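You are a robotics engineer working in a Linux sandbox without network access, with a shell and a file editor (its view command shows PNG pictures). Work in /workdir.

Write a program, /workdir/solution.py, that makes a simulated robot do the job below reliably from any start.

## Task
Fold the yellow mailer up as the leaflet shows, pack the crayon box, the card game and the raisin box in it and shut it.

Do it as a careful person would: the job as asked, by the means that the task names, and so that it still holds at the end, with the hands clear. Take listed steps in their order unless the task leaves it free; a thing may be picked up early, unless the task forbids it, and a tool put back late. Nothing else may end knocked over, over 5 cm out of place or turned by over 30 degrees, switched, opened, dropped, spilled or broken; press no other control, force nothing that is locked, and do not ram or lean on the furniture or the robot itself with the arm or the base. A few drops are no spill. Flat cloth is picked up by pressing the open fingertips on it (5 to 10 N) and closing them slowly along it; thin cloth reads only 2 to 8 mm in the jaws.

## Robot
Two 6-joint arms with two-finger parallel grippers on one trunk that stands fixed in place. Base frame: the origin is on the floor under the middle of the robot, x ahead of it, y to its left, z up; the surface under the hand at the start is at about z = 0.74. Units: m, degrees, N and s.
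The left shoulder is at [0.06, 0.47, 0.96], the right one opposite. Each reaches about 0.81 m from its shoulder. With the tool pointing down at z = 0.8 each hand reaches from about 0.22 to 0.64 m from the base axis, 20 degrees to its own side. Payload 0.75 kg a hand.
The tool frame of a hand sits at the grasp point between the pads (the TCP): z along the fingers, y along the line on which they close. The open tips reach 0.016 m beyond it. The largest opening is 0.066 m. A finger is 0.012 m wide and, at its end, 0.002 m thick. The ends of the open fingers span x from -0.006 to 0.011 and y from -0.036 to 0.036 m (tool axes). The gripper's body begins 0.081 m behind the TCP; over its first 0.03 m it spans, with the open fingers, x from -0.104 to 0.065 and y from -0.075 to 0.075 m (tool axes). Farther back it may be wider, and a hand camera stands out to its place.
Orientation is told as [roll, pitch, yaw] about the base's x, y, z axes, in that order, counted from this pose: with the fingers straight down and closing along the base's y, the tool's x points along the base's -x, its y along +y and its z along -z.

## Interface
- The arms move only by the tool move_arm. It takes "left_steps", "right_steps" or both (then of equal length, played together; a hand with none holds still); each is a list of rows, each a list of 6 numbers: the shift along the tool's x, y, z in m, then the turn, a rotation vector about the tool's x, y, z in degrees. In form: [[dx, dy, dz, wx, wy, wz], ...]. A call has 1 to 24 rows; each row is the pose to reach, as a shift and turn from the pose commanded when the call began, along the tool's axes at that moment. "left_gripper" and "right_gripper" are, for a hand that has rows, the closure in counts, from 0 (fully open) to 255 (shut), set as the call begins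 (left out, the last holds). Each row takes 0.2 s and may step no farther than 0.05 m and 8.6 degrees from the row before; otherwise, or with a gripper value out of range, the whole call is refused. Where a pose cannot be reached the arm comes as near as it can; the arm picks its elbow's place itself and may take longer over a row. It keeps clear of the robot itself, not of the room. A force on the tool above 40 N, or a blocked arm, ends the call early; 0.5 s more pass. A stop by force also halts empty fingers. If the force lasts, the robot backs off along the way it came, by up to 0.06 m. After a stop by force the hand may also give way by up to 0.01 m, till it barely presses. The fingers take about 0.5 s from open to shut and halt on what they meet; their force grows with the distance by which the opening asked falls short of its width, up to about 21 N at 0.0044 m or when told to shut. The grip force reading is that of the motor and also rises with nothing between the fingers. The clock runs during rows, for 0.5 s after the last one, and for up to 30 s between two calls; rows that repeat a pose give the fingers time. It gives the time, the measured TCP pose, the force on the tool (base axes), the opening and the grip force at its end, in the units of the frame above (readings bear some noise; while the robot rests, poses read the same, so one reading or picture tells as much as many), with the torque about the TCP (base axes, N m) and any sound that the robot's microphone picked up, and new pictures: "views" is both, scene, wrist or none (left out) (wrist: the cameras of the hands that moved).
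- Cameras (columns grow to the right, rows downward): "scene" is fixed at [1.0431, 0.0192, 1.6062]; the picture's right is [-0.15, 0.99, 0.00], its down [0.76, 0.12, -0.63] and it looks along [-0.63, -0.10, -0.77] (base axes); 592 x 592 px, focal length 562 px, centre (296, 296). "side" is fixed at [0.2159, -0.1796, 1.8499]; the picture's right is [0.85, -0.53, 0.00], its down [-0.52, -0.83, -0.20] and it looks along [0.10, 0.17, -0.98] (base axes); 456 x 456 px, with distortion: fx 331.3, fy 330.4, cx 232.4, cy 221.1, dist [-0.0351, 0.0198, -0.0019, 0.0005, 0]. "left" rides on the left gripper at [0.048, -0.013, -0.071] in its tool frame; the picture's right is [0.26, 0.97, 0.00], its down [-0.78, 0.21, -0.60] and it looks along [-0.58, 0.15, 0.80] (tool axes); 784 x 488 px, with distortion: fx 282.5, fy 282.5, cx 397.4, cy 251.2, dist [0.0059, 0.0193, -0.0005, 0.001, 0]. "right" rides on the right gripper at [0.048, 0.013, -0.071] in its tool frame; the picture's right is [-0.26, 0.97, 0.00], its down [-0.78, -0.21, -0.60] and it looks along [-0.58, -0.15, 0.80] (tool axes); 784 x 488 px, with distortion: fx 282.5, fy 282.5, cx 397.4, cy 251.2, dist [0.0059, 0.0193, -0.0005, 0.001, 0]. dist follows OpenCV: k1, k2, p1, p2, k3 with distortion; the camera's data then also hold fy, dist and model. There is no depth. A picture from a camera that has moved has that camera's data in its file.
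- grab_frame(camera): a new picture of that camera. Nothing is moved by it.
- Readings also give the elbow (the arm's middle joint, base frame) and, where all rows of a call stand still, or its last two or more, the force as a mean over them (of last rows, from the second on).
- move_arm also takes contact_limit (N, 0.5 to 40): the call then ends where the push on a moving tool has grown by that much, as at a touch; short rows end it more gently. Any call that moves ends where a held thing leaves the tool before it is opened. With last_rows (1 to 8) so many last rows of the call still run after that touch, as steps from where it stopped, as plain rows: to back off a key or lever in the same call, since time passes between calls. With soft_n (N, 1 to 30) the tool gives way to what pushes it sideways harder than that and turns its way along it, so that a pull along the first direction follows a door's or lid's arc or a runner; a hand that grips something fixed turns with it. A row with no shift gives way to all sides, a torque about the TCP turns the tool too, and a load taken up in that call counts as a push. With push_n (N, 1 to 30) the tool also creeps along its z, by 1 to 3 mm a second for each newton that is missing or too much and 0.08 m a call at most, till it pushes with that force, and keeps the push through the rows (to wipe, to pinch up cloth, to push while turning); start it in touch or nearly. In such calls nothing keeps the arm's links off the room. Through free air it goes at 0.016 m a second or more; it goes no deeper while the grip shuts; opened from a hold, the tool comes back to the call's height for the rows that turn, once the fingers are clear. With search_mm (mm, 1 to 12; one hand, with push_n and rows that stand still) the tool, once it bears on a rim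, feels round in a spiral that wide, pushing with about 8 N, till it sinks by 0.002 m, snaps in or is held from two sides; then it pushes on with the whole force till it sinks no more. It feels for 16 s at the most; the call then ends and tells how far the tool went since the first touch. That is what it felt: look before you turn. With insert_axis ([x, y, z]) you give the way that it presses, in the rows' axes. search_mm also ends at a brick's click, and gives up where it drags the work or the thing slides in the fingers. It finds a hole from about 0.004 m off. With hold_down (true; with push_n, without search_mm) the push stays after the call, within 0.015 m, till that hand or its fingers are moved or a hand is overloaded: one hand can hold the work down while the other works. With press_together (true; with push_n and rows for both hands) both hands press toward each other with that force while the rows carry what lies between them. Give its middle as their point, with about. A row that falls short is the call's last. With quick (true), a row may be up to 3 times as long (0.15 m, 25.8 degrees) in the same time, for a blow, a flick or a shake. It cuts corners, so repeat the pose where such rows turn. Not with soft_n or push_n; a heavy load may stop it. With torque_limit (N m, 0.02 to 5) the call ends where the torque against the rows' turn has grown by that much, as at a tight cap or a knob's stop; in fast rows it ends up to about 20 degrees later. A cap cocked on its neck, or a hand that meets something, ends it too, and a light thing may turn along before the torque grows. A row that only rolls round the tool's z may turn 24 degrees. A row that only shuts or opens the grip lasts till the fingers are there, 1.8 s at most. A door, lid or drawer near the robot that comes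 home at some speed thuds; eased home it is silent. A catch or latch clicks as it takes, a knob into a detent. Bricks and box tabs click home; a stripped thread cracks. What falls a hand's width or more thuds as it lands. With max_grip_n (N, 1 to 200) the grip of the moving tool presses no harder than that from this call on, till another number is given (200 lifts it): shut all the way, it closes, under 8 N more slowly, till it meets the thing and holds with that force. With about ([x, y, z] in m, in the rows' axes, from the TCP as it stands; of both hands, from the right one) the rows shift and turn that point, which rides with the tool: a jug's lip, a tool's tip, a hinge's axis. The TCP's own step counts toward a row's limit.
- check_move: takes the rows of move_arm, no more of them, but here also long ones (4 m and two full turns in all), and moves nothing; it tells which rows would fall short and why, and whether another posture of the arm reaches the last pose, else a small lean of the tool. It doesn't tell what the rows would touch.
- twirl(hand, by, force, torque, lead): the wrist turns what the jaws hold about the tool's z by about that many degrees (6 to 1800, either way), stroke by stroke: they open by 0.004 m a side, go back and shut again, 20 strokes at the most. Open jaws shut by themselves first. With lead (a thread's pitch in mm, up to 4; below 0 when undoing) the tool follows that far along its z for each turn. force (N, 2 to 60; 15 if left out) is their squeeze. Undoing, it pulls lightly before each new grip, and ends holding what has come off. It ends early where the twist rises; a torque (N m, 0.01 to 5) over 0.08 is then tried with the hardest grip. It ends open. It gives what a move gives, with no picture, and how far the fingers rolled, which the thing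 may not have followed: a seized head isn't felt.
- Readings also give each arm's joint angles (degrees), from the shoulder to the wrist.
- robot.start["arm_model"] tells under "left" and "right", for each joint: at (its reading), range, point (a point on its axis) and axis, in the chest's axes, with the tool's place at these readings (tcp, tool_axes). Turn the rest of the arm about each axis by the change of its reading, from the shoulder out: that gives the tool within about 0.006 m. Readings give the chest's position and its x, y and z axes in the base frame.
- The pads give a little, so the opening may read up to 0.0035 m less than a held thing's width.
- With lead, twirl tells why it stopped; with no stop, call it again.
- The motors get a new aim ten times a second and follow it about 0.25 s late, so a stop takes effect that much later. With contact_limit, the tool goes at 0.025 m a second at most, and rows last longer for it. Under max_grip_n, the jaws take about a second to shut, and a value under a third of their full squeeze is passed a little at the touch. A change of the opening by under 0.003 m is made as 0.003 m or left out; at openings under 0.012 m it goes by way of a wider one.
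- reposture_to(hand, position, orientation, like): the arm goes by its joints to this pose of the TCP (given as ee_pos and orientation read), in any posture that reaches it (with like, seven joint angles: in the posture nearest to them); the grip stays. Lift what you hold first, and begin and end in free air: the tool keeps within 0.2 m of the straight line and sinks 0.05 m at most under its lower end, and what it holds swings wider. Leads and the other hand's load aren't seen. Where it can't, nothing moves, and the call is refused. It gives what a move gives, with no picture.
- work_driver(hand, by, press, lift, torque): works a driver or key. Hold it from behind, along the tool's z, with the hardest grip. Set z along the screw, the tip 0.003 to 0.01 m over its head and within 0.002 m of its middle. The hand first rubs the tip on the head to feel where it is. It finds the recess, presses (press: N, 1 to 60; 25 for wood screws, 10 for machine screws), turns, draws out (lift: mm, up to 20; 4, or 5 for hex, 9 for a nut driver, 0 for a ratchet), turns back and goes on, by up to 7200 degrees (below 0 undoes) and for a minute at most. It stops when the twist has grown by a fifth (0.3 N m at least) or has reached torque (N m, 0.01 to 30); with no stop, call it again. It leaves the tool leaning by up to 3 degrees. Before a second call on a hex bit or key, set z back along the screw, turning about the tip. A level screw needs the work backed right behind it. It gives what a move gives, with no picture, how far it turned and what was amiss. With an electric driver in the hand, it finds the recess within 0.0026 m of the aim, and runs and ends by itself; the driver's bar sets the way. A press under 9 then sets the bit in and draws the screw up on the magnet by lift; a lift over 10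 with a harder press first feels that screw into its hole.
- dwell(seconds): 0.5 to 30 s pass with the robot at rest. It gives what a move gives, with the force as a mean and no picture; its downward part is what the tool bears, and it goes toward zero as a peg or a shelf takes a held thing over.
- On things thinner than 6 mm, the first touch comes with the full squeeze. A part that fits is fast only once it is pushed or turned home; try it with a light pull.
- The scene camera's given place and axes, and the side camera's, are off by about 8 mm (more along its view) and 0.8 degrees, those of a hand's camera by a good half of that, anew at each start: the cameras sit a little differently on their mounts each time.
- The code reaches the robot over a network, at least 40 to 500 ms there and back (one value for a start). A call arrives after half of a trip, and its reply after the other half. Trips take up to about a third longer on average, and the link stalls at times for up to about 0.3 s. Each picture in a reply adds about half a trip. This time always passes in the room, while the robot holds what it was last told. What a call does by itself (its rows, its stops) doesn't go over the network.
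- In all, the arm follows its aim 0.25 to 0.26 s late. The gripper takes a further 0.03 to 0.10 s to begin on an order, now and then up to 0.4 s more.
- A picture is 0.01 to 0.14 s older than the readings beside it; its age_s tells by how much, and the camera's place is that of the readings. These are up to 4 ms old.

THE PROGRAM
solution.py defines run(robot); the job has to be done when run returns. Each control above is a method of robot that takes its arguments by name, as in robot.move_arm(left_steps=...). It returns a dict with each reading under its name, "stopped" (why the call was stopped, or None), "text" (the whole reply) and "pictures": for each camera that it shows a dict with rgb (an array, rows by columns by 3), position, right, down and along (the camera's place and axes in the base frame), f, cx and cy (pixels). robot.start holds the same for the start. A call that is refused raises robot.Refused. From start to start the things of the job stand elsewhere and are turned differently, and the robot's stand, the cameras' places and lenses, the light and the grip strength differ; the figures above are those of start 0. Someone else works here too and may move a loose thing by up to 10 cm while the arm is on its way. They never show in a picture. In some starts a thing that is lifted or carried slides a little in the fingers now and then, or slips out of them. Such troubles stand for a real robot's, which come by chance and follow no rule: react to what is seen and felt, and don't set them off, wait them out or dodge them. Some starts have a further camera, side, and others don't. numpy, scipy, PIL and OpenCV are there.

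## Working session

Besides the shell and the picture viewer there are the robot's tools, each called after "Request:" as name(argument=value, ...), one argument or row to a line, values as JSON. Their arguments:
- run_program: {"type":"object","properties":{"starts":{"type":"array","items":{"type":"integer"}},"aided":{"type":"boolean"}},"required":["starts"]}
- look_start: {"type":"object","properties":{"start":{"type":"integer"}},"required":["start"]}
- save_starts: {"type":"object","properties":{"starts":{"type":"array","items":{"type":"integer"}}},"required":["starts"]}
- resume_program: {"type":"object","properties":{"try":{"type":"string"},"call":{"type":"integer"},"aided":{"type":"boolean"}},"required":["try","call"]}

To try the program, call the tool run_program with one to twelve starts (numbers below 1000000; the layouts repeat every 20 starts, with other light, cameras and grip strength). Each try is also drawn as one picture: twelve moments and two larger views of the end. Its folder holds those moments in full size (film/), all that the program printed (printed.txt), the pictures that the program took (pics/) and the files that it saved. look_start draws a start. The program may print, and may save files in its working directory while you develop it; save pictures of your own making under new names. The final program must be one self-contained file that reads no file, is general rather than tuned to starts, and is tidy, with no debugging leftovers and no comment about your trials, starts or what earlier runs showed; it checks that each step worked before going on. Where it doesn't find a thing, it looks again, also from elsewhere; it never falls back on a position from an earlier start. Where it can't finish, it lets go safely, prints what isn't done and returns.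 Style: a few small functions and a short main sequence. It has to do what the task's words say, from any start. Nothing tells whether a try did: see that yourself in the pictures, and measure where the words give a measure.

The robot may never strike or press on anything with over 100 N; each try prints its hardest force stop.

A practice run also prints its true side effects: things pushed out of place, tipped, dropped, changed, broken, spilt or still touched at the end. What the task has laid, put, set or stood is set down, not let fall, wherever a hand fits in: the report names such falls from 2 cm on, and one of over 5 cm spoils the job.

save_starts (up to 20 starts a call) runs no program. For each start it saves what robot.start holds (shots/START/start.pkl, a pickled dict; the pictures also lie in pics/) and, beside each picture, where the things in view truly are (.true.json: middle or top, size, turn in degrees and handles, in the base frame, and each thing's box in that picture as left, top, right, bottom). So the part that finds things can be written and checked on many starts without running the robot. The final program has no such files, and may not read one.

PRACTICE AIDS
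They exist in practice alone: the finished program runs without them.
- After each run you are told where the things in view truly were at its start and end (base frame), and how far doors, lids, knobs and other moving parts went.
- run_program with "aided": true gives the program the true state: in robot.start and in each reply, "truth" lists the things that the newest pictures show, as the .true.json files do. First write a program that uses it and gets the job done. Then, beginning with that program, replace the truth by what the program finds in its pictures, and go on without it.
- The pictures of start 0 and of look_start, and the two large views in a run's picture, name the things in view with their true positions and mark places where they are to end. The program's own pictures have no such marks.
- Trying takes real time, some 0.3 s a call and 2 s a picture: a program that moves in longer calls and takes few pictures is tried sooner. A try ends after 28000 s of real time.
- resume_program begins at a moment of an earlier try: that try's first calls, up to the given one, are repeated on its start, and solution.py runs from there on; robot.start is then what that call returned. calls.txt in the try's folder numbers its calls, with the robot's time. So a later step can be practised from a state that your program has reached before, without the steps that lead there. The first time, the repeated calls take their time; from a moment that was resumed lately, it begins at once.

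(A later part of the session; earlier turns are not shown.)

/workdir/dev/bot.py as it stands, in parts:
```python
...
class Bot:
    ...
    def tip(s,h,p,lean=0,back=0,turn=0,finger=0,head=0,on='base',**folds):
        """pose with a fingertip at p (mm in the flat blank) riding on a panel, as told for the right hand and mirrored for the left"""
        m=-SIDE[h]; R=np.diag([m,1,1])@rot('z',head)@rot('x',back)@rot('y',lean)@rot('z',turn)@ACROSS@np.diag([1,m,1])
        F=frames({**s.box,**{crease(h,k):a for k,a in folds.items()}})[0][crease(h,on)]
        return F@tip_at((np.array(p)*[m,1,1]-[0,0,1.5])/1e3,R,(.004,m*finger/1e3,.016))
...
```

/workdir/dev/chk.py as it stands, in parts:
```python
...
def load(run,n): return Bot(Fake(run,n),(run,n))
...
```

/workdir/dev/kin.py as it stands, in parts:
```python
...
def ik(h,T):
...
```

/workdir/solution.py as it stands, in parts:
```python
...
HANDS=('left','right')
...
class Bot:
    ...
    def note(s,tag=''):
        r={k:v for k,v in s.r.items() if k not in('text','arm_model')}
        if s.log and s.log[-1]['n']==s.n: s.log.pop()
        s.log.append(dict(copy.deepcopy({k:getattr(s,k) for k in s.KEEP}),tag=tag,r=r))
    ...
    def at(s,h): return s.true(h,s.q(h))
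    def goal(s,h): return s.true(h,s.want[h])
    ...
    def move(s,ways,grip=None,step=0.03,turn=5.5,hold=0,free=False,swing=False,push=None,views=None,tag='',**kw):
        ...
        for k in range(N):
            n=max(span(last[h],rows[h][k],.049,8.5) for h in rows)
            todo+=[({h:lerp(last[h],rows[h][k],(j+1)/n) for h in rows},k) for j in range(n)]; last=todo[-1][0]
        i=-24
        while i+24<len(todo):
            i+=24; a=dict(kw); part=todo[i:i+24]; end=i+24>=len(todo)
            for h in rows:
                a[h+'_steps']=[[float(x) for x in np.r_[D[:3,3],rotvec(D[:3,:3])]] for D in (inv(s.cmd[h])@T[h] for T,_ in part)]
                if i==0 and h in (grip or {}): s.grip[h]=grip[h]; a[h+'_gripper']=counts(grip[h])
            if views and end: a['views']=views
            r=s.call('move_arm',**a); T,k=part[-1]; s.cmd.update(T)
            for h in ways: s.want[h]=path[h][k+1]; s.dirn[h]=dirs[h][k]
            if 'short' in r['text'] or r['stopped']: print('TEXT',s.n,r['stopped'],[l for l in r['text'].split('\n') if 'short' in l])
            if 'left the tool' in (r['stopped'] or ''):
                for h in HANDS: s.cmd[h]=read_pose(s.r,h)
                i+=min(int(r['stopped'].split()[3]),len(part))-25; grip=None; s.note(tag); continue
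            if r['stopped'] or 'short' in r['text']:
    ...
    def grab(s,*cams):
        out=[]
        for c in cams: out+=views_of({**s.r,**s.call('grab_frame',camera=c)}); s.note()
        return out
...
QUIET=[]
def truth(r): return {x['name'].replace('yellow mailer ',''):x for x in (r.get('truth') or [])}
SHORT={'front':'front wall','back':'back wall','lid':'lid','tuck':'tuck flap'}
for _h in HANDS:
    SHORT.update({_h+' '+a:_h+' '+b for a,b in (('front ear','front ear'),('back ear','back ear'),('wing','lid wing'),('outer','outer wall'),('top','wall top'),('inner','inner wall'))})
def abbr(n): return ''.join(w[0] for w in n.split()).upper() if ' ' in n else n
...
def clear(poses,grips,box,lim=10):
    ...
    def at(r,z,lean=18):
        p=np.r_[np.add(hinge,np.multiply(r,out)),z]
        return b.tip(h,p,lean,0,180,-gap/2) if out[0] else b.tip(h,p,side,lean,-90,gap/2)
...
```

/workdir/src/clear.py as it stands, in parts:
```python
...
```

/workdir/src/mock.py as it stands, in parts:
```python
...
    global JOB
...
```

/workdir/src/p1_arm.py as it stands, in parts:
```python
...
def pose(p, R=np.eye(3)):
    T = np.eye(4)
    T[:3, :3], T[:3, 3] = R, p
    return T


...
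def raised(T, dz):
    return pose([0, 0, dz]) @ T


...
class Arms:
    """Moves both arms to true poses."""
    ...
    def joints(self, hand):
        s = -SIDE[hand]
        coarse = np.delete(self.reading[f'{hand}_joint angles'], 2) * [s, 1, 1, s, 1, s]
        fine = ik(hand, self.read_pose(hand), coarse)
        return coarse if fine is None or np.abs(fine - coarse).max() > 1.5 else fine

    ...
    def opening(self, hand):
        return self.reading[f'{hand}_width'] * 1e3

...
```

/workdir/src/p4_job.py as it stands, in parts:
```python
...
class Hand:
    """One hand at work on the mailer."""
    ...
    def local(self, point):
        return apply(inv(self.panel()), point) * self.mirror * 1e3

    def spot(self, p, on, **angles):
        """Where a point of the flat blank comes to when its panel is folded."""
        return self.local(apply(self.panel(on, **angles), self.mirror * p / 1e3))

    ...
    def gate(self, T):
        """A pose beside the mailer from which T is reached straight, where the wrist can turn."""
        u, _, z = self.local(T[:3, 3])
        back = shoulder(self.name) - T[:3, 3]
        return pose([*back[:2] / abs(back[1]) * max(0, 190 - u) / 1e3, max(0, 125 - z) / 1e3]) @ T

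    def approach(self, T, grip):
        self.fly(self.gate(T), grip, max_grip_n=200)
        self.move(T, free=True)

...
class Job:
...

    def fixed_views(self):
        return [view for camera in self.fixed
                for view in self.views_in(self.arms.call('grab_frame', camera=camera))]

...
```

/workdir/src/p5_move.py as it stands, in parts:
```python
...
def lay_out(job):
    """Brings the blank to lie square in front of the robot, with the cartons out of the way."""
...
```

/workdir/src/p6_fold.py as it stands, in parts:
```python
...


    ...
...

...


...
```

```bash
        return finger_at(hand, flap, r, z + 1.5, lean, gap, side)

    hand.approach(finger_at(hand, flap, flap.length + 8, 100, lean), 60)
    hand.move([finger_at(hand, flap, flap.length + r, z, lean) for r, z in ((8, 30), (4, 3))], step=20)
    hand.move(under(start, 60, 0), step=8)
    for part, jaws in zip(np.array_split(np.arange(end, start, -12)[::-1], 3),
                          ((60, 0), (gap, side), (gap, side))):
        c, s = unit(part[-1])
        hand.move([under(a, *jaws) for a in part], force * np.r_[-s * flap.out, c], jaws[0], step=12)
    return under


def start_back_ear(hand):
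    hold_down(hand.other, 72, 0, 10, 0, 100)
    pry(hand, BACK_EAR)


def fold_back_ear(hand):
    hold_down(hand.other, 72, 0, 10, 0, 100)
    under = swing(hand, BACK_EAR, hand.angle('back_ear'), 166, 1.5, 25, 14)
    hand.arms.wait(3)
    hand.move([under(a) for a in range(154, 60, -12)], step=6)


def ear_grip(hand, p, wall, slant, turn):
    return hand.tip((*p, 1.5), 90, 0, turn, 0, slant, 'back_ear', back=wall, back_ear=87)


def raise_back(hand):
    """Creases the back wall by its ear, so that the lid stays off the table."""
    def crank(*angles, slant=43):
        return [ear_grip(hand, (129, 86), a, slant, 180) for a in angles]

    start = hand.angle('back')
    hold_down(hand.other, 140, -30, 12, 0, 160)
    hand.approach(raised(*crank(start, slant=25), 0.05), 40)
    hand.move(crank(start), step=15)
    hand.pinch('the back ear')
    hand.move(crank(*np.linspace(start, 90, 8)), (0, 0, -2), step=10)
    hand.arms.wait(SETTING_TIME)
    hand.move(crank(75, 60, 46), step=12)
    hand.jaws(30)
    hand.move(hand.at() @ pose([0, 0, -0.05]))


def start_front(hand):
    hold_base(hand.other)
    pry(hand, FRONT_MIDDLE, stiff=True)


def fold_front(hand):
    """Folds the front wall so far over that it stays upright."""
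    def behind(a):
        r, z = 48 * unit(a) + 1.5 * unit(a - 90)
        return finger_at(hand, FRONT_END, r, z + 1.5, 15, 30, 20)

    hold_base(hand.other)
    swing(hand, FRONT_END, min(hand.angle('front'), 90), 138, 2.5, 15, 18, 30, 20)
    for a, force in ((141, 3), (145, 4), (150, 6), (155, 8), (160, 10)):
        hand.move(behind(a), force * np.r_[0, unit(a)[::-1]], step=2)
    hand.arms.wait(SETTING_TIME)
    hand.move([behind(a) for a in range(160, 65, -12)], step=5)


def fold_front_ear(hand):
    """Twists a front ear in, holding it from above."""
    def grip(a, wall=88):
        return hand.tip((131, -100, 1.5), 0, 90, 90 + max(0, 5 - a), on='front_ear', front_ear=a, front=wall)

    start, wall = hand.angle('front_ear'), hand.angle('front')
    hold_base(hand.other)
    hand.approach(raised(grip(start, wall), 0.07), 40)
    hand.move([grip(a, wall) for a in np.linspace(start, max(start, 10), 4)], step=15)
    hand.pinch('the front ear')
    hand.move([grip(a) for a in np.linspace(max(start, 10), 155, 12)], turn=8)
    hand.arms.wait(SETTING_TIME)
    hand.move([grip(a) for a in np.linspace(155, 88, 5)], turn=8)
    hand.jaws(30)


def start_inner_wall(hand):
    hold_base(hand.other)
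    pry(hand, INNER_WALL, 72)


def stand_back(hand):
    """Turns the back wall upright by its ear and keeps hold of it."""
    def grip(a, slant=53):
        return ear_grip(hand, (119, 99), a, slant, 0)

    start = hand.angle('back')
    hand.approach(raised(grip(start, 35), 0.05), 40)
    hand.move(grip(start, 50), step=15)
    hand.pinch('the back ear')
    hand.move([grip(a) for a in np.linspace(start, 86, 5)], (0, 0, -3), step=10)
    hand.bearing = 3


def tip_back(hand, angle):
    """Turns the back wall, which this hand holds, on by this angle."""
    axis, point = panel_frames(hand.job.box)[1]['back']
    hand.move(pose(point, from_rotvec(axis * angle)) @ pose(-point) @ hand.goal(), (0, 0, -3), turn=2)


def trim_back(hand):
    for _ in range(4):
        hand.job.look({'back': 87, **hand.other.folds(outer=50, top=48, inner=40)})
        if abs(hand.angle('back') - 87.5) < 1.5:
            return
        tip_back(hand, np.clip(87.5 - hand.angle('back'), -8, 8))


def crease_top(hand):
    """Raises the side wall and irons its narrow top over with the shut fingers."""
    def under(*points):
        return [hand.tip((u, -12, z), 32, 20, 180) for u, z in points]

    def over(u, z, lean=72):
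        return hand.tip((u, -8, z), lean, 12, 180)

    hand.approach(*under((250, 60)), 0)
    hand.move(under((240, 13), (205, 13), (186, 16)), (-0.7, 0, 0), step=12)
    hand.move(under((172, 30), (157, 50)), (-1.2, 0, 0.5), step=8)
    hand.move(under((140, 65), (118, 77), (105, 81)), (-1.3, 0, 0), step=8)
    hand.move([over(98, 80, 50), over(90, 78, 65)], (-2, 0, -0.5), step=6, turn=3)
    hand.move(over(85, 74), (-3, 0, -3), step=4)
    hand.move(over(81, 70), (-4, 0, -8), step=3)
    hand.move(over(76, 69), (-4, 0, -12), step=3)
    hand.arms.wait(SETTING_TIME)
    hand.move([over(84, 80), over(110, 84, 60), over(150, 80, 50), over(185, 85, 50)], step=8)


def wrap_side(hand):
    """Stands the side wall up with one finger and wraps it down over the ears with the other."""
    def at(u, z, lean, gap):
        return hand.tip((u, -12, z), lean, 12 + 8 * (lean < 30), 180, -gap / 2)

    hand.approach(at(200, 70, 50, 50), 50)
    hand.move(at(160, 40, 50, 50), step=15)
    hand.move([at(138, 42, 50, 50), at(119, 52, 50, 50), at(101, 55, 50, 50)], (-1.5, 0, 0), step=8)
    hand.move(at(101, 50, 32, 34), (-1.5, 0, -0.5), 34, step=4, turn=3)
    hand.move([at(101, 42, 22, 28), at(101, 36, 12, 28)], (-0.5, 0, -1), 28, turn=2)
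    hand.move([at(101, 30, 0, 28), at(101, 22, 0, 28)], (0, 0, -1), turn=3, step=6)
    hand.move(at(99.5, 22, 0, 9), (0, 0, -2), 0, step=5)


def roll_side(hand):
    """Rolls a side wall over the ears until its two tabs click into the base."""
    job, keeper = hand.job, hand.other
    if job.locked:
        hold_down(keeper, 55, 0, 0, 20, 100)
    else:
        stand_back(keeper)
    job.look({'back': 87})
    if hand.angle('top') < 30:
        crease_top(hand)
        hand.withdraw()
        job.look(hand.folds(outer=50, top=48, inner=40))
    if not job.locked:
        trim_back(keeper)
    clicks = job.arms.clicks
    wrap_side(hand)
    hand.jaws(0, rest=3, max_grip_n=4)
    hand.move(hand.tip((90.5, -12, 12), 0, 20, 180, 4.5), (0, 0, -6), step=2, rest=2)
    for angle in () if job.locked else (3, -6, -3):
        if job.arms.clicks < clicks + 2:
            tip_back(keeper, angle)
    if job.arms.clicks > clicks:
        job.locked.add(hand.name)
    hand.move([hand.tip((85, -12, z), 0, 20, 180, 10) for z in (20, 80)], grip=20, max_grip_n=200, step=15)
    hand.move(hand.tip((190, -30, 90), 0, 20, 180))


def crease(hand, name, action, least, expected, **others):
    """Repeats an action until the crease rests at the least angle or more."""
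    hand.job.attempt(f'folding the {crease_of(hand.name, name)}', lambda: action(hand),
                     lambda: hand.angle(name) >= least, hand.folds(**{name: expected}, **others))


def fold_tray(job):
    left, right = job.hands.values()
    for hand in (left, right):
        crease(hand, 'back_ear', start_back_ear, 10, 21)
        crease(hand, 'back_ear', fold_back_ear, 80, 89)
    crease(right, 'back', raise_back, 25, 41)
    slide(job, job.site + [0.1, 0, 0], np.array([(-150, -10, 3), (150, -10, 3)]) / 1e3)
    crease(right, 'front', start_front, 10, 20)
    job.attempt('folding the front', lambda: fold_front(right), lambda: job.box['front'] >= 86,
                {'front': 94, 'left front_ear': -42, 'right front_ear': -42})
    for hand in (right, left):
        crease(hand, 'front_ear', fold_front_ear, 75, 90)
        crease(hand, 'inner', start_inner_wall, 17, 28)
    for hand in (right, left):
        job.attempt(f'locking the {hand.name} wall', lambda: roll_side(hand), lambda: hand.name in job.locked,
                    hand.folds(back=90, outer=90, top=85, inner=95))


# ---------------------------------------------------------------- shutting the mailer

def crease_tuck(hand):
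    """Rolls the tuck flap over, holding it from the side."""
    def grip(a, off=0):
        return hand.tip((55, 250, 1.5), 90, 0, 0, 0, 25, 'tuck', tuck=a, lid=0) @ pose([0, 0, -off])

    start = hand.angle('tuck')
    hand.approach(grip(start, 0.08), 30)
    hand.move(grip(start), step=20)
    hand.pinch('the tuck flap')
    hand.move([grip(a) for a in np.linspace(start, 115, 10)], (0, 0, -1), turn=6)
    hand.arms.wait(SETTING_TIME)
    hand.move([grip(a) for a in np.linspace(115, 60, 5)], turn=6)
    hand.jaws(16)
    hand.move(grip(60, 0.09))


def crease_wing(hand):
    """Pushes a wing of the lid over, while the other hand holds the tray by its front wall."""
    def behind(a, off=2, r=44, give=8):
        p = hand.spot((87 + r, 178, -off), 'wing', wing=a, lid=give * unit(a)[0])
        return hand.tip(p, 65, 0, 90, head=22 - 0.27 * a)

    keeper = hand.other
    way = [keeper.tip(p, 25, tilt, -90) for p, tilt in (
        ((170, -85, 110), 10), ((10, -75, 90), 15), ((-15, -57, 76), 15), ((-15, -57, 60), 10),
        ((-15, -57, 44), 2))]
    keeper.approach(way[0], 24)
    keeper.move(way[1:3], free=True)
    keeper.move(way[3:], step=12)
    keeper.pinch('the front wall')
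    keeper.bear(6)
    hand.approach(behind(0, 0, 110, 0), 0)
    hand.move([behind(0, 18, 75, 0), behind(0, 12, 44, 0)], free=True)
    for part in np.array_split(np.linspace(0, 160, 13)[1:], 6):
        hand.move([behind(a) for a in part], 1.7 * np.r_[unit(-90 - part.mean()), 0], step=10)
    hand.arms.wait(SETTING_TIME)
    hand.move([behind(a, give=0) for a in np.linspace(160, 70, 7)], step=8)
    hand.move(behind(70, 70, 44, 0))
    keeper.bearing = 0
    keeper.move(keeper.at(), grip=24, rest=2)
    keeper.move(way[-2::-1], step=20)


def shut_lid(hand):
    """Takes the lid's corner between the open fingers, steers the flap in and presses the lid home."""
    def fork(lid, tuck, tilt, off=0, gap=46):
        p = hand.spot((10, 272, -off), 'tuck', lid=lid, tuck=tuck)
        return hand.tip(p, 28, tilt, -90, gap / 2) @ pose([0.009, 0, 0])

    def press(lid, tilt):
        return hand.tip(hand.spot((10, 196, 0), 'lid', lid=lid), 28, tilt, -90, -23) @ pose([0.009, 0, 0])

    hand.approach(fork(0, 55, 5, 18), 46)
    for T, push in ([(fork(*stage), (0, 0, -2.5)) for stage in ((0, 55, 2), (7, 68, -3), (10, 90, -9), (12, 110, -15))]
                    + [(fork(lid, 110, lid - 27), (0, 0.7, -1.8)) for lid in (30, 45, 55, 61)]
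                    + [(press(66, 15), (0, -0.5, -1.5)), (press(78, 5), (0, 0, -3)),
                       (press(90, -5), (0, 0, -6)), (press(90, -5), (0, 0, -12))]):
        try:
            hand.move(T, push, step=8)
        except Slip:
            hand.move(T, push, step=8)


def close_up(job):
    left, right = job.hands.values()
    crease(right, 'tuck', crease_tuck, 42, 54, lid=0)
    for hand in (right, left):
        crease(hand, 'wing', crease_wing, 86, 98, lid=0)
    crease(left, 'lid', shut_lid, 86, 90, tuck=90)


def run(robot):
    job = Job(robot)
    lay_out(job)
    fold_tray(job)
    for name in CARTONS:
        job.attempt(f'packing the {name}', lambda: pack(job, name), lambda: is_packed(job, name), tries=5)
    close_up(job)
E
sed -i 's/^from itertools import product/from contextlib import suppress\nfrom itertools import product/' p1_arm.py
cat > mock.py <<'E'
# offline run with an ideal robot: checks reach and the clearance of free moves
import sys,pickle,glob
for f in sorted(glob.glob('/workdir/src/p?_*.py')): exec(compile(open(f).read(),f,'exec'))
exec(open('/workdir/src/clear.py').read())
TR=pickle.load(open('/workdir/dev/truth.pkl','rb'))
class Fake:
    class Refused(Exception): pass
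    def __init__(s,n): s.start=pickle.load(open('/workdir/shots/%d/start.pkl'%n,'rb'))
Arms.joints=lambda s,h,_j=Arms.joints:_j(s,h) if s.arm[h].target is None else s.arm[h].target
N=[0,0]; W=dict(left=66,right=66); SEEN={}
def _call(s,name,**k):
    N[0]+=1; N[1]+=k.get('seconds',0); return dict(stopped=None,text='',pictures={})
Arms.call=_call
Arms.opening=lambda s,h:W[h]
def _jaws(s,h,o,**k):
    W[h]=o if k.get('max_grip_n')!=8 else 50
    if k.get('max_grip_n')==4: s.clicks+=2
Arms.jaws=_jaws
def _pinch(s,what): W[s.name]=2
Hand.pinch=_pinch
check_hold=lambda *a:None
def who():
    f=sys._getframe(2); n=[]
    while f: n.append(f.f_code.co_name); f=f.f_back
    return '<'.join([x for x in n if x not in('move','fly','<lambda>','attempt','<listcomp>','crease')][:3])
def _move(s,ways,grip=None,push=None,step=30,turn=5.5,rest=1,by_joints=False,free=False,views=None,**o):
    paths=s.plan(ways,step/1e3,turn,by_joints); W.update(grip or {}); w=who(); N[0]+=1; N[1]+=.2*len(list(paths.values())[0])+.8
    for h,p in paths.items():
        m=np.minimum(np.array(p)-LIMITS[0],LIMITS[1]-np.array(p)).min(0)
        if m.min()<8: note(w,'%s.j%d'%(h[0],m.argmin()),m.min())
        if not by_joints and np.abs(np.diff(p,axis=0)).max()>25: note(w,h[0]+'.jump',-np.abs(np.diff(p,axis=0)).max())
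        if not by_joints and min(q[4] for q in p)<0: note(w,h[0]+'.neg',min(q[4] for q in p))
    for i in range(1,len(list(paths.values())[0])):
        P={h:fk(h,paths[h][i] if h in paths else s.arm[h].target) for h in HANDS}
        for k,d in gaps(P,W,JOB.box,[h for h in paths if not JOB.hands[h].bearing] if free or w.startswith('withdraw') else []).items():
            if d<(20 if k=='hands' else 8): note(w,k,d)
    for h,p in paths.items(): s.arm[h].target=p[-1]
    return dict(pictures={})
def note(w,k,d): SEEN.setdefault(w,{}); SEEN[w][k]=min(SEEN[w].get(k,1e9),d)
Arms.move=_move; Arms.renew_command=lambda s,h:None
def _attempt(s,what,action,done,expected=None,tries=3):
    try: action()
    except Mishap as m: print('!!',what,m,sys.exc_info()[2].tb_next.tb_next and __import__('traceback').extract_tb(sys.exc_info()[2])[2:4])
    s.box.update(expected or {})
    for h in sorted(s.hands.values(),key=lambda h:h.bearing):
        try: h.withdraw()
        except Mishap as m: print('!! withdraw',what,m)
    s.look(expected)
    if SEEN: print(what,'|',' | '.join(w.split('<fold_tray')[0]+': '+' '.join('%s=%.0f'%kv for kv in v.items()) for w,v in SEEN.items()))
    SEEN.clear()
Job.attempt=_attempt
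def _look(s,e=None): s.box.update(e or {}); s.views_from(LOOKOUT)
Job.look=_look
find_carton=lambda v,n,f:JOB.cartons.get(n)
def new(n=0,site=(.3,0,-90)):
    global JOB
    JOB=Job(Fake(n)); JOB.site=np.array(site,float); JOB.box=flat_blank(*site); JOB.leaflet=CELLS[...,0]>.65
    JOB.cartons={k:pose([x,y,TABLE],rot('z',20)) for k,(x,y) in zip(CARTONS,((.35,.38),(.3,-.38),(.45,-.38)))}; JOB.look(); SEEN.clear(); return JOB
if __name__=='__main__':
    j=new(0,eval(sys.argv[1]) if len(sys.argv)>1 else (.3,0,-90)); fold_tray(j); j.box['x']-=.02
    for n in CARTONS: j.attempt(n,lambda:pack(j,n),None); j.packed[n]=pose([j.box['x'],j.box['y']+(.033 if n[1]=='r' else -.033),TABLE]); j.cartons.pop(n)
    close_up(j); print(N)
E
cat > clear.py <<'E'
from scipy.spatial import cKDTree
def _box(x,y,z,d=10):
    g=np.stack(np.meshgrid(*[np.linspace(a,b,max(2,int((b-a)/d)+1)) for a,b in (x,y,z)]),-1).reshape(-1,3)
    return g[(np.isclose(g,[x[0],y[0],z[0]])|np.isclose(g,[x[1],y[1],z[1]])).any(1)]
import functools
@functools.lru_cache(None)
def hand_parts(h,w):
    w=w/2; f=[]
    for z in np.arange(16,-81,-6):
        a=min(6+.38*(16-z),27); t=min(2+.31*(16-z),24)
        f+=[(x+3*(z>0),s*(w+y),z) for x in np.linspace(-a,a,5) for y in (0,t) for s in (1,-1)]
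    f=np.array(f)
    P={'tip':f[f[:,2]>-14],'fing':f[f[:,2]<=-14],'rail':_box((-35,35),(-75,75),(-111,-81)),'d405':_box((-104,-35),(-23,23),(-125,-81)),
       'cam':_box((32,65),(-13*SIDE[h]-15,-13*SIDE[h]+15),(-95,-64)),'wrist':_box((-35,35),(-35,35),(-235,-111),14)}
    return np.vstack(list(P.values()))/1e3,np.concatenate([[k]*len(v) for k,v in P.items()])
_G=np.argwhere(COVER[::4,::4]>=0)[:,::-1]*4; _GL=COVER[_G[:,1],_G[:,0]]
def abbr(n): return ''.join(w[0] for w in n.replace('_',' ').split()).upper() if ' ' in n else n
@functools.lru_cache(4)
def card_tree(items):
    C=np.zeros((len(_G),3))
    for i,T in enumerate(panel_frames(dict(items))[0].values()): C[_GL==i]=apply(T,np.c_[(_G[_GL==i]-300)/1e3,np.zeros((_GL==i).sum())])
    return cKDTree(C)
def gaps(poses,W,box,free=HANDS,skip=()):
    out={}; P={}
    for h,T in poses.items():
        p,names=hand_parts(h,round(W[h])); P[h]=p=apply(T,p)
        out[h[0]+'~plate']=np.hypot(np.maximum(p[:,0]-.175,0),np.maximum(p[:,2]-.833,0)).min()*1e3
        if h in free:
            d,i=card_tree(tuple(box.items())).query(p,distance_upper_bound=.015); d[np.isin(names,skip)]=np.inf; j=d.argmin()
            if d[j]<1: out['%s.%s~%s'%(h[0],names[j],abbr(list(PANELS)[_GL[i[j]]]))]=d[j]*1e3
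    if len(P)==2: out['hands']=cKDTree(P['left']).query(P['right'],distance_upper_bound=.03)[0].min()*1e3
    return out
E
time python mock.py
```

```text
folding the left back_ear | withdraw<_attempt: r.tip~base=1
folding the left back_ear | withdraw<_attempt: r.tip~base=1
folding the right back_ear | withdraw<_attempt: l.tip~base=1
folding the right back_ear | withdraw<_attempt: l.tip~base=1
!! folding the back the right hand cannot reach its place [<FrameSummary file /workdir/src/p6_fold.py, line 99 in raise_back>, <FrameSummary file /workdir/src/p4_job.py, line 68 in move>]
folding the back | withdraw<_attempt: r.d405~tuck=1 l.tip~LO=1
folding the front | pry<start_front<_attempt: hands=19 | withdraw<_attempt: l.tip~base=0
folding the front | withdraw<_attempt: l.tip~base=0
folding the right front_ear | fold_front_ear<_attempt: hands=17 | withdraw<_attempt: l.tip~base=0
folding the right inner | withdraw<_attempt: l.tip~base=0
folding the left front_ear | fold_front_ear<_attempt: hands=17 | withdraw<_attempt: r.tip~base=0
folding the left inner | withdraw<_attempt: r.tip~base=0
locking the right wall | withdraw<_attempt: l.tip~LBE=7
locking the left wall | wrap_side<roll_side<_attempt: hands=10 | roll_side<_attempt: hands=11 | withdraw<_attempt: r.tip~base=0 r.fing~front=3
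folding the lid | approach<shut_lid<_attempt: l.tip~tuck=2 | shut_lid<_attempt<close_up: l.jump=-28 | withdraw<_attempt<close_up: l.tip~lid=1
[342, 1035.9999999999998]
real	0m2.990s
user	0m2.965s
sys	0m0.112s
```

```bash
cd /workdir/src; grep -o "^3[0-9]* [a-z0-9]*\|hands:.*" ../runs/062_start16/printed.txt | tr '\n' ' '; sed -i "s/            if d<(20 if k=='hands' else 8): note(w,k,d)/            if d<(20 if k=='hands' else 8) and not(i<3 and w.startswith('withdraw')): note(w,k,d)/" mock.py; cat > t.py <<'E'
exec(open('mock.py').read().split("if __name__")[0]); np.set_printoptions(suppress=True,precision=0,linewidth=150)
for site in ((.3,0,-90),(.28,.04,-82),(.28,-.04,-98)):
    j=new(0,site); h=j.hands['right']; k=h.other
    c=lambda a,s=43:ear_grip(h,(129,86),a,s,180)
    T=raised(c(0,25),.05); print(site)
    for n,X in (('gate',h.gate(T)),('hover',T),('0',c(0)),('20',c(20)),('45',c(45)),('90',c(90))): print(n,ik('right',X),h.local(X[:3,3]))
j=new(); j.box.update(x=.38,back=90); hand=j.hands['left']
def fork(lid, tuck, tilt, off=0, gap=46):
        p = hand.spot((10, 272, -off), 'tuck', lid=lid, tuck=tuck)
        return hand.tip(p, 28, tilt, -90, gap / 2) @ pose([0.009, 0, 0])
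for s in ((0, 55, 2), (7, 68, -3), (10, 90, -9), (12, 110, -15),(30,110,3),(61,110,34)): print(s,ik('left',fork(*s)))
E
python t.py
```

```text
354 over 356 over2 358 iron 360 iron2 363 rest 365 set 367 up 369 32 371 12 373 0 hands:9 375 shut hands:15 379 down hands:13 382 out 388 done (0.3, 0, -90)
gate [39. 25. 98. 18. 76. 31.] [190.  13. 125.]
hover [41. 50. 57. 18. 91. 38.] [97. 96. 98.]
0 [ 38.  74.  26.  29. 112.  39.] [ 97. 100.  45.]
20 [42. 50. 64. 17. 82. 36.] [97. 82. 57.]
45 [52. 35. 90. -0. 52. 50.] [97. 57. 63.]
90 [ 74.  34. 113. -77.  45. 134.] [97. 13. 45.]
(0.28, 0.04, -82)
gate [45. 33. 84. 17. 83. 31.] [179.  13. 125.]
hover [ 46.  65.  28.  18. 105.  39.] [97. 96. 98.]
0 None [ 97. 100.  45.]
20 [47. 61. 43. 16. 92. 36.] [97. 82. 57.]
45 [56. 40. 79.  0. 58. 45.] [97. 57. 63.]
90 [ 75.  37. 108. -78.  42. 129.] [97. 13. 45.]
(0.28, -0.04, -98)
gate [ 35.  14. 116.  20.  69.  32.] [201.  23. 125.]
hover [38. 36. 83. 20. 77. 38.] [97. 96. 98.]
0 [34. 53. 70. 29. 91. 32.] [ 97. 100.  45.]
20 [40. 38. 88. 20. 69. 37.] [97. 82. 57.]
45 [ 51.  26. 106.  -1.  45.  58.] [97. 57. 63.]
90 [ 78.  32. 120. -71.  50. 142.] [97. 13. 45.]
(0, 55, 2) [-45.  32.  68. -21.  60.  53.]
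(7, 68, -3) [-45.  32.  71. -25.  61.  54.]
(10, 90, -9) [-44.  35.  70. -29.  63.  55.]
(12, 110, -15) [-42.  40.  66. -33.  68.  55.]
(30, 110, 3) [-49.  29.  87. -24.  43.  56.]
(61, 110, 34) [-62.  27. 108.  75.  13. -33.]
```

```bash
cd /workdir/src; python - <<'E'
s=open('p6_fold.py').read()
s=s.replace('''def ear_grip(hand, p, wall, slant, turn):
    return hand.tip((*p, 1.5), 90, 0, turn, 0, slant, 'back_ear', back=wall, back_ear=87)''','''def ear_grip(hand, p, wall, ear, slant, turn):
    return hand.tip((*p, 1.5), 90, 0, turn, 0, slant, 'back_ear', back=wall, back_ear=ear)''')
s=s.replace('''    def crank(*angles, slant=43):
        return [ear_grip(hand, (129, 86), a, slant, 180) for a in angles]''','''    def crank(*angles, slant=42):
        return [ear_grip(hand, (129, 86), a, min(78 + a / 3, 90), slant, 180) for a in angles]''')
s=s.replace("ear_grip(hand, (119, 99), a, slant, 0)","ear_grip(hand, (119, 99), a, 88, slant, 0)")
s=s.replace("crease(right, 'back', raise_back, 25, 41)","crease(left if job.site[1] > 0 else right, 'back', raise_back, 25, 41)")
s=s.replace("    hand.approach(fork(0, 55, 5, 18), 46)\n","    hand.approach(raised(fork(0, 55, 5), 0.04), 46)\n")
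open('p6_fold.py','w').write(s)
E
for s in "(.3,0,-90)" "(.31,0.01,-87)" "(.28,0,-90)" "(.28,.06,-90)" "(.28,-.06,-90)" "(.29,.04,-82)"  "(.29,-.04,-82)"; do echo "== $s"; python mock.py "$s" | cut -c1-260; done
```

```text
== (.3,0,-90)
folding the back | raise_back<_attempt: r.j1=5
folding the front | pry<start_front<_attempt: hands=19
folding the right front_ear | fold_front_ear<_attempt: hands=17
folding the left front_ear | fold_front_ear<_attempt: hands=17
locking the left wall | wrap_side<roll_side<_attempt: hands=10 | roll_side<_attempt: hands=11
folding the lid | shut_lid<_attempt<close_up: l.jump=-28
[347, 1077.799999999999]
== (.31,0.01,-87)
folding the back | raise_back<_attempt: l.j1=8
folding the front | pry<start_front<_attempt: hands=19
folding the right front_ear | fold_front_ear<_attempt: hands=17
folding the left front_ear | fold_front_ear<_attempt: hands=17
locking the left wall | wrap_side<roll_side<_attempt: hands=10 | roll_side<_attempt: hands=11
folding the lid | shut_lid<_attempt<close_up: l.jump=-26
[347, 1076.7999999999995]
== (.28,0,-90)
folding the back | raise_back<_attempt: r~plate=4
folding the front | approach<pry<start_front: r~plate=7 | pry<start_front<_attempt: hands=19 | touch_edge<pry<start_front: r~plate=7
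folding the right front_ear | fold_front_ear<_attempt: hands=17
folding the left front_ear | fold_front_ear<_attempt: hands=17
locking the left wall | wrap_side<roll_side<_attempt: hands=10 | roll_side<_attempt: hands=11
folding the lid | shut_lid<_attempt<close_up: l.jump=-28
[347, 1077.9999999999993]
== (.28,.06,-90)
folding the back | raise_back<_attempt: l~plate=4
sliding the blank | drag<_attempt<slide: l~plate=6
folding the front | approach<pry<start_front: r~plate=7 | pry<start_front<_attempt: hands=19 | touch_edge<pry<start_front: r~plate=7
folding the right front_ear | fold_front_ear<_attempt: hands=17
folding the left front_ear | fold_front_ear<_attempt: hands=17
locking the left wall | wrap_side<roll_side<_attempt: hands=10 | roll_side<_attempt: hands=11
folding the lid | shut_lid<_attempt<close_up: l.jump=-54
[347, 1076.999999999999]
== (.28,-.06,-90)
folding the back | raise_back<_attempt: r~plate=4
sliding the blank | drag<_attempt<slide: r~plate=6
folding the front | approach<pry<start_front: r~plate=7 | pry<start_front<_attempt: hands=19 | touch_edge<pry<start_front: r~plate=7
folding the right front_ear | fold_front_ear<_attempt: hands=17
folding the left front_ear | fold_front_ear<_attempt: hands=17
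!! locking the right wall the left hand cannot reach its place [<FrameSummary file /workdir/src/p6_fold.py, line 215 in roll_side>, <FrameSummary file /workdir/src/p6_fold.py, line 155 in stand_back>]
locking the right wall | withdraw<_attempt: l.fing~LW=1 l.tip~LW=1 l.rail~tuck=1
locking the left wall | approach<stand_back<roll_side: r~plate=0 | withdraw<_attempt: r.tip~RI=7
raisin box | deliver<carry<pack: r.d405~RW=4
[319, 985.1999999999998]
== (.29,.04,-82)
folding the back | raise_back<_attempt: l~plate=0
sliding the blank | drag<_attempt<slide: l~plate=1
folding the front | pry<start_front<_attempt: hands=19
folding the right front_ear | fold_front_ear<_attempt: hands=17
folding the left front_ear | fold_front_ear<_attempt: hands=17
locking the left wall | wrap_side<roll_side<_attempt: hands=10 | roll_side<_attempt: hands=11
[347, 1077.3999999999994]
== (.29,-.04,-82)
folding the back | hold_down<raise_back<_attempt: l~plate=1 | bear<hold_down<raise_back: l~plate=1 | approach<raise_back<_attempt: l~plate=1 | raise_back<_attempt: r.j1=4 l~plate=1 | withdraw<_attempt: l~plate=1
sliding the blank | drag<_attempt<slide: l~plate=8
folding the front | approach<pry<start_front: r~plate=7 | pry<start_front<_attempt: hands=19
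folding the right front_ear | fold_front_ear<_attempt: hands=17
folding the left front_ear | fold_front_ear<_attempt: hands=17
locking the left wall | approach<crease_top<roll_side: l.jump=-34 | crease_top<roll_side<_attempt: l.jump=-39 | wrap_side<roll_side<_attempt: hands=10 | roll_side<_attempt: hands=11
[347, 1078.2]
```

```bash
cd /workdir/src; cat > shim.py <<'E'

# ---- debugging shim
import pickle,sys,copy,time,traceback
class D: n=0; truth={}; job=None; states={}; looks=[]; pend=[]; part=0; size=0; log=None; trace=None
NAMES={'front':'front wall','back':'back wall','lid':'lid','tuck':'tuck flap'}
for _h in HANDS: NAMES.update({_h+' '+a:_h+' '+b for a,b in (('front_ear','front ear'),('back_ear','back ear'),('wing','lid wing'),('outer','outer wall'),('top','wall top'),('inner','inner wall'))})
def tbox(T):
    out={n:T[k]['now'] for n,k in NAMES.items() if k in T}
    if 'yellow mailer' in T: m=T['yellow mailer']; out.update(x=m['centre'][0],y=m['centre'][1],yaw=m['yaw'],tilt=m['tilt'])
    return out
def who():
    f=sys._getframe(2); n=[]
    while f: n.append((f.f_code.co_name,f.f_lineno-f.f_code.co_firstlineno)); f=f.f_back
    return '<'.join(['%s:%d'%x for x in n if x[0][0] not in '_<' and x[0] not in('move','fly','play','jaws','attempt','crease','wait','views_from','fixed_views')][:2])
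def say(*a):
    for f in (D.log,D.trace): print(D.n,*a,file=f,flush=True)
def _call(s,name,_f=Arms.call,**k):
    try: r=_f(s,name,**k)
    except Mishap as m: say('REFUSED',m); raise
    D.n+=1; old=tbox(D.truth); oi={n:D.truth.get(n) for n in CARTONS}
    D.truth.update({x['name'].replace('yellow mailer ',''):x for x in r.get('truth') or []}); t=tbox(D.truth)
    for c,p in (r.get('pictures') or {}).items():
        jpg=cv2.imencode('.jpg',p['rgb'],[cv2.IMWRITE_JPEG_QUALITY,93,cv2.IMWRITE_JPEG_SAMPLING_FACTOR,cv2.IMWRITE_JPEG_SAMPLING_FACTOR_444])[1]; D.size+=len(jpg)
        with open('pictures%d.pkl'%(D.size//3e7),'ab') as f: pickle.dump(dict(n=D.n,cam=c,pic=dict(p,rgb=jpg),q=s.joints(c) if c in HANDS else None,truth=t,items={n:D.truth.get(n) for n in CARTONS}),f)
    ch=' '.join('%s=%.0f'%(abbr(n),t[n]) for n in CREASES if n in t and round(t[n])!=round(old.get(n,0)))
    if any(t.get(n)!=old.get(n) for n in('x','y','yaw','tilt')): ch+=' @%.0f,%.0f,%.0f,t%s'%(t['x']*1e3,t['y']*1e3,t['yaw'],t['tilt'])
    for n,o in oi.items():
        i=D.truth.get(n)
        if i and (not o or (i['centre'],i['yaw'])!=(o['centre'],o['yaw'])): ch+=' %s%s,%s,t%s'%(n[:4],[round(x*1e3) for x in i['centre']],i['yaw'],i['tilt'])
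    if name!='grab_frame' or ch:
        lag=''
        for h in HANDS:
            if D.job and D.job.box and (h+'_steps' in k or k.get('hand')==h):
                H=D.job.hands[h]; lag+=' %s%s'%(h[0],(H.local(H.at()[:3,3])-H.local(H.goal()[:3,3])).round().astype(int).tolist())+('w%.1f'%H.opening() if h+'_gripper' in k else '')
        print(D.n,who(),lag.replace(', ',','),'|',ch,r.get('heard') or '',file=D.trace,flush=True)
    if r.get('stopped') or 'short' in r['text']: say('STOP',who(),r.get('stopped'),[l[:200] for l in r['text'].split('\n') if 'short' in l])
    return r
Arms.call=_call
def keep(j,**extra):
    D.states[D.n]=copy.deepcopy(dict(job={k:v for k,v in vars(j).items() if k not in('arms','hands','views')},arm={h:vars(a) for h,a in j.arms.arm.items()},
        arms=dict(clicks=j.arms.clicks,unsure=j.arms.unsure),bearing={h:x.bearing for h,x in j.hands.items()},truth=D.truth,
        reading={k:v for k,v in j.arms.reading.items() if k not in('pictures','text','arm_model','truth')},**extra))
    D.states[D.n]['job']['leaflet']=np.packbits(j.leaflet)
def compare(j,keys):
    t=tbox(D.truth); b=j.box
    return ' '.join('%s=%.0f(%.0f)'%(abbr(n),b[n],t.get(n,np.nan)) for n in CREASES if n in keys or abs(b[n]-t.get(n,b[n]))>8 or n in('front','back') and b[n]>5)+' @%.0f,%.0f,%.1f (%.0f,%.0f,%.0f)'%(b['x']*1e3,b['y']*1e3,b['yaw'],t.get('x',0)*1e3,t.get('y',0)*1e3,t.get('yaw',0))
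def _look(j,expected=None,_f=Job.look,**k):
    before=dict(j.box); _f(j,expected,**k); say('  look',compare(j,expected or {})); keep(j,before=before,expected=expected)
Job.look=_look
def _survey(j,_f=Job.survey):
    _f(j); say('survey',compare(j,()),'z%.1f'%(j.floor*1e3),{h[0]:j.errors[h][6:].round(1).tolist() for h in HANDS}); keep(j)
    print('bias',{h:a.bias.round(2) for h,a in j.arms.arm.items()},file=D.trace)
Job.survey=_survey
def _attempt(j,what,action,done,*a,_f=Job.attempt,**k):
    def _act():
        say(what,'t=%.0f'%j.arms.reading['time_s'])
        try: action()
        except Mishap as m: say('  MISHAP',m,[x.name for x in traceback.extract_tb(sys.exc_info()[2])][2:6]); raise
    return _f(j,what,_act,done,*a,**k)
Job.attempt=_attempt
def _hmove(h,*a,_f=Hand.move,**k):
    r=_f(h,*a,**k); keep(h.job); return r
Hand.move=_hmove
def restore(j,s):
    vars(j).update(s['job']); j.leaflet=np.unpackbits(j.leaflet)[:CELLS[...,0].size].reshape(CELLS.shape[:2])>0; vars(j.arms).update(s['arms']); D.truth=s['truth']
    for h in HANDS: vars(j.arms.arm[h]).update(s['arm'][h]); j.hands[h].bearing=s['bearing'][h]
def _init(j,robot,_f=Job.__init__):
    s=RESUME and pickle.load(open('/workdir/runs/%s/states.pkl'%RESUME[0],'rb'))[RESUME[1]]
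    if s: robot.start={**s['reading'],'pictures':{},**robot.start}
    _f(j,robot); D.job=j
    if s: restore(j,s); D.n=RESUME[1]
Job.__init__=_init
RESUME=None; steps=None
def run(robot,_f=run):
    D.log,D.trace=open('log.txt','w'),open('trace.txt','w'); t0=time.time()
    try: steps(Job(robot)) if steps else _f(robot)
    except (Failure,Mishap) as e: say('FAILURE',e); print('FAILURE',e)
    finally:
        say('end t=%.0f real=%.0f cpu=%.0f'%(D.job.arms.reading['time_s'],time.time()-t0,time.process_time())); pickle.dump(D.states,open('states.pkl','wb'))
E
cat > mk <<'E'
#!/bin/bash
# mk            -> final program;  mk dbg [exp.py] -> with debugging shim
cd /workdir/src; if [ -z "$1" ]; then cat p?_*.py; else cat p?_*.py clear.py shim.py $2; fi > ../solution.py; python -m py_compile ../solution.py; rm -rf ../__pycache__
E
chmod +x mk; cat > e.py <<'E'
def steps(job): lay_out(job)
E
./mk dbg e.py
```

```text
(no output)
```

Request:
run_program(
  starts=[3,17],
  aided=true,
)

```text
start 3: the program ran to its end; ended at 212 s after 77 calls; force stops 0; side effects: none; picture: runs/070_start3/film.png
truly, at the start (base frame, m): yellow mailer middle [0.31, -0.009, 0.741], turned -100.0 degrees; crayon box middle [0.559, 0.247, 0.748], turned -109.0 degrees; yellow mailer inside top [0.314, -0.009, 0.743], turned -100.0 degrees; card game middle [0.413, -0.28, 0.749], turned 49.0 degrees; raisin box middle [0.525, -0.274, 0.749], turned -29.0 degrees; yellow mailer right inner wall middle [0.277, -0.208, 0.741], turned to 0.0 degrees (shut 90.0, open 0.0); yellow mailer right back ear middle [0.377, -0.141, 0.741], turned to 0.0 degrees (shut 90.0, open 0.0); yellow mailer right wall top middle [0.283, -0.173, 0.741], turned to 0.0 degrees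 (shut 90.0, open 0.0); yellow mailer right lid wing middle [0.466, -0.147, 0.741], turned to 0.0 degrees (shut 90.0, open 0.0); yellow mailer right outer wall middle [0.289, -0.138, 0.741], turned to -0.0 degrees (shut 90.0, open 0.0); yellow mailer front wall middle [0.223, 0.006, 0.741], turned to 0.0 degrees (shut 90.0, open 0.0); yellow mailer left front ear middle [0.244, 0.124, 0.741], turned to -0.0 degrees (shut 90.0, open 0.0); yellow mailer left outer wall middle [0.332, 0.121, 0.741], turned to -0.0 degrees (shut 90.0, open 0.0); yellow mailer left wall top middle [0.338, 0.156, 0.741], turned to 0.0 degrees (shut 90.0, open 0.0); yellow mailer right front ear middle [0.204, -0.112, 0.741], turned to -0.0 degrees (shut 90.0, open 0.0); yellow mailer back wall middle [0.398, -0.023, 0.741], turned to -0.0 degrees (shut 90.0, open 0.0)
truly, at the end (base frame, m): yellow mailer middle [0.299, 0.033, 0.742], turned -95.0 degrees; crayon box middle [0.523, 0.377, 0.748], turned -90.0 degrees; yellow mailer inside top [0.303, 0.033, 0.743], turned -95.0 degrees; card game middle [0.413, -0.28, 0.749], turned 49.0 degrees; raisin box middle [0.525, -0.274, 0.749], turned -29.0 degrees; yellow mailer left inner wall middle [0.318, 0.234, 0.742], turned to 0.0 degrees (shut 90.0, open 0.0); yellow mailer left wall top middle [0.315, 0.199, 0.742], turned to 0.1 degrees (shut 90.0, open 0.0); yellow mailer right inner wall middle [0.28, -0.168, 0.742], turned to 0.0 degrees (shut 90.0, open 0.0); yellow mailer right wall top middle [0.283, -0.133, 0.742], turned to 0.1 degrees (shut 90.0, open 0.0); yellow mailer left outer wall middle [0.311, 0.164, 0.742], turned to -0.0 degrees (shut 90.0, open 0.0); yellow mailer right back ear middle [0.375, -0.094, 0.742],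 turned to 0.0 degrees (shut 90.0, open 0.0); yellow mailer right outer wall middle [0.287, -0.097, 0.741], turned to 0.0 degrees (shut 90.0, open 0.0); yellow mailer left back ear middle [0.398, 0.144, 0.742], turned to 0.0 degrees (shut 90.0, open 0.0); yellow mailer left front ear middle [0.223, 0.161, 0.742], turned to 0.0 degrees (shut 90.0, open 0.0); yellow mailer right lid wing middle [0.464, -0.094, 0.742], turned to 0.0 degrees (shut 90.0, open 0.0); yellow mailer right front ear middle [0.2, -0.078, 0.742], turned to 0.0 degrees (shut 90.0, open 0.0)
truly, parts that move: yellow mailer right inner wall turns from 90 (shut) to 0 (open) degrees: 0 at the start, 0 to 0 on the way, 0 at the end; yellow mailer right back ear turns from 90 (shut) to 0 (open) degrees: 0 at the start, 0 to 0 on the way, 0 at the end; yellow mailer right wall top turns from 90 (shut) to 0 (open) degrees: 0 at the start, 0 to 0.1 on the way, 0.1 at the end; yellow mailer right lid wing turns from 90 (shut) to 0 (open) degrees: 0 at the start, 0 to 0 on the way, 0 at the end; yellow mailer right outer wall turns from 90 (shut) to 0 (open) degrees: -0 at the start, -0 to -0 on the way, 0 at the end; yellow mailer front wall turns from 90 (shut) to 0 (open) degrees: 0 at the start, 0 to 0 on the way, 0 at the end; yellow mailer left front ear turns from 90 (shut) to 0 (open) degrees: -0 at the start, -0 to -0 on the way, 0 at the end; yellow mailer left outer wall turns from 90 (shut) to 0 (open) degrees: -0 at the start, -0 to -0 on the way, -0 at the end
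clearing the card game away: the card game is not where it was
clearing the card game away: the card game is not where it was
clearing the card game away: the card game is not where it was
clearing the card game away: the card game is not where it was
clearing the card game away: the card game is not where it was
FAILURE clearing the card game away did not work

start 17: the program ran to its end; ended at 100 s after 54 calls; force stops 0; side effects: none; picture: runs/070_start17/film.png
truly, at the start (base frame, m): yellow mailer middle [0.31, 0.07, 0.741], turned -109.0 degrees; crayon box middle [0.268, 0.429, 0.748], turned 149.0 degrees; yellow mailer inside top [0.314, 0.069, 0.743], turned -109.0 degrees; card game middle [0.309, -0.238, 0.749], turned 167.0 degrees; raisin box middle [0.447, -0.254, 0.749], turned -57.0 degrees; yellow mailer left outer wall middle [0.352, 0.194, 0.741], turned to -0.0 degrees (shut 90.0, open 0.0); yellow mailer left front ear middle [0.266, 0.212, 0.741], turned to -0.0 degrees (shut 90.0, open 0.0); yellow mailer left wall top middle [0.364, 0.228, 0.741], turned to 0.0 degrees (shut 90.0, open 0.0); yellow mailer front wall middle [0.226, 0.098, 0.741], turned to 0.0 degrees (shut 90.0, open 0.0); yellow mailer left back ear middle [0.432, 0.156, 0.741], turned to 0.0 degrees (shut 90.0, open 0.0); yellow mailer back wall middle [0.395, 0.041, 0.741], turned to -0.0 degrees (shut 90.0, open 0.0); yellow mailer left inner wall middle [0.375, 0.262, 0.741], turned to 0.0 degrees (shut 90.0, open 0.0); yellow mailer right back ear middle [0.355, -0.072, 0.741], turned to 0.0 degrees (shut 90.0, open 0.0); yellow mailer right inner wall middle [0.246, -0.121, 0.741], turned to 0.0 degrees (shut 90.0, open 0.0);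 yellow mailer right wall top middle [0.257, -0.088, 0.741], turned to 0.0 degrees (shut 90.0, open 0.0); yellow mailer right outer wall middle [0.268, -0.054, 0.741], turned to -0.0 degrees (shut 90.0, open 0.0)
truly, at the end (base frame, m): yellow mailer middle [0.31, 0.07, 0.741], turned -109.0 degrees; crayon box middle [0.268, 0.429, 0.748], turned 149.0 degrees; yellow mailer inside top [0.314, 0.069, 0.743], turned -109.0 degrees; card game middle [0.309, -0.238, 0.749], turned 167.0 degrees; raisin box middle [0.447, -0.254, 0.749], turned -57.0 degrees; yellow mailer left wall top middle [0.364, 0.228, 0.741], turned to 0.0 degrees (shut 90.0, open 0.0); yellow mailer left outer wall middle [0.352, 0.194, 0.741], turned to -0.0 degrees (shut 90.0, open 0.0); yellow mailer left inner wall middle [0.375, 0.262, 0.741], turned to 0.0 degrees (shut 90.0, open 0.0); yellow mailer left front ear middle [0.266, 0.212, 0.741], turned to -0.0 degrees (shut 90.0, open 0.0); yellow mailer left back ear middle [0.432, 0.156, 0.741], turned to 0.0 degrees (shut 90.0, open 0.0); yellow mailer right back ear middle [0.355, -0.072, 0.741], turned to 0.0 degrees (shut 90.0, open 0.0); yellow mailer right inner wall middle [0.246, -0.121, 0.741], turned to 0.0 degrees (shut 90.0, open 0.0); yellow mailer right wall top middle [0.257, -0.088, 0.741], turned to 0.0 degrees (shut 90.0, open 0.0); yellow mailer right lid wing middle [0.442, -0.092, 0.741], turned to 0.0 degrees (shut 90.0, open 0.0); yellow mailer right outer wall middle [0.268, -0.054, 0.741], turned to -0.0 degrees (shut 90.0, open 0.0); yellow mailer front wall middle [0.226, 0.098, 0.741], turned to 0.0 degrees (shut 90.0, open 0.0)
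truly, parts that move: yellow mailer left outer wall turns from 90 (shut) to 0 (open) degrees: -0 at the start, -0 to -0 on the way, -0 at the end; yellow mailer left front ear turns from 90 (shut) to 0 (open) degrees: -0 at the start, -0 to -0 on the way, -0 at the end; yellow mailer left wall top turns from 90 (shut) to 0 (open) degrees: 0 at the start, 0 to 0 on the way, 0 at the end; yellow mailer front wall turns from 90 (shut) to 0 (open) degrees: 0 at the start, 0 to 0 on the way, 0 at the end; yellow mailer left back ear turns from 90 (shut) to 0 (open) degrees: 0 at the start, 0 to 0 on the way, 0 at the end; yellow mailer back wall turns from 90 (shut) to 0 (open) degrees: -0 at the start, -0 to -0 on the way, -0 at the end; yellow mailer left inner wall turns from 90 (shut) to 0 (open) degrees: 0 at the start, 0 to 0 on the way, 0 at the end; yellow mailer right back ear turns from 90 (shut) to 0 (open) degrees: 0 at the start, 0 to 0 on the way, 0 at the end
clearing the card game away: the card game is not where it was
clearing the card game away: the card game is not where it was
clearing the card game away: the card game is not where it was
clearing the card game away: the card game is not where it was
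clearing the card game away: the card game is not where it was
FAILURE clearing the card game away did not work
```

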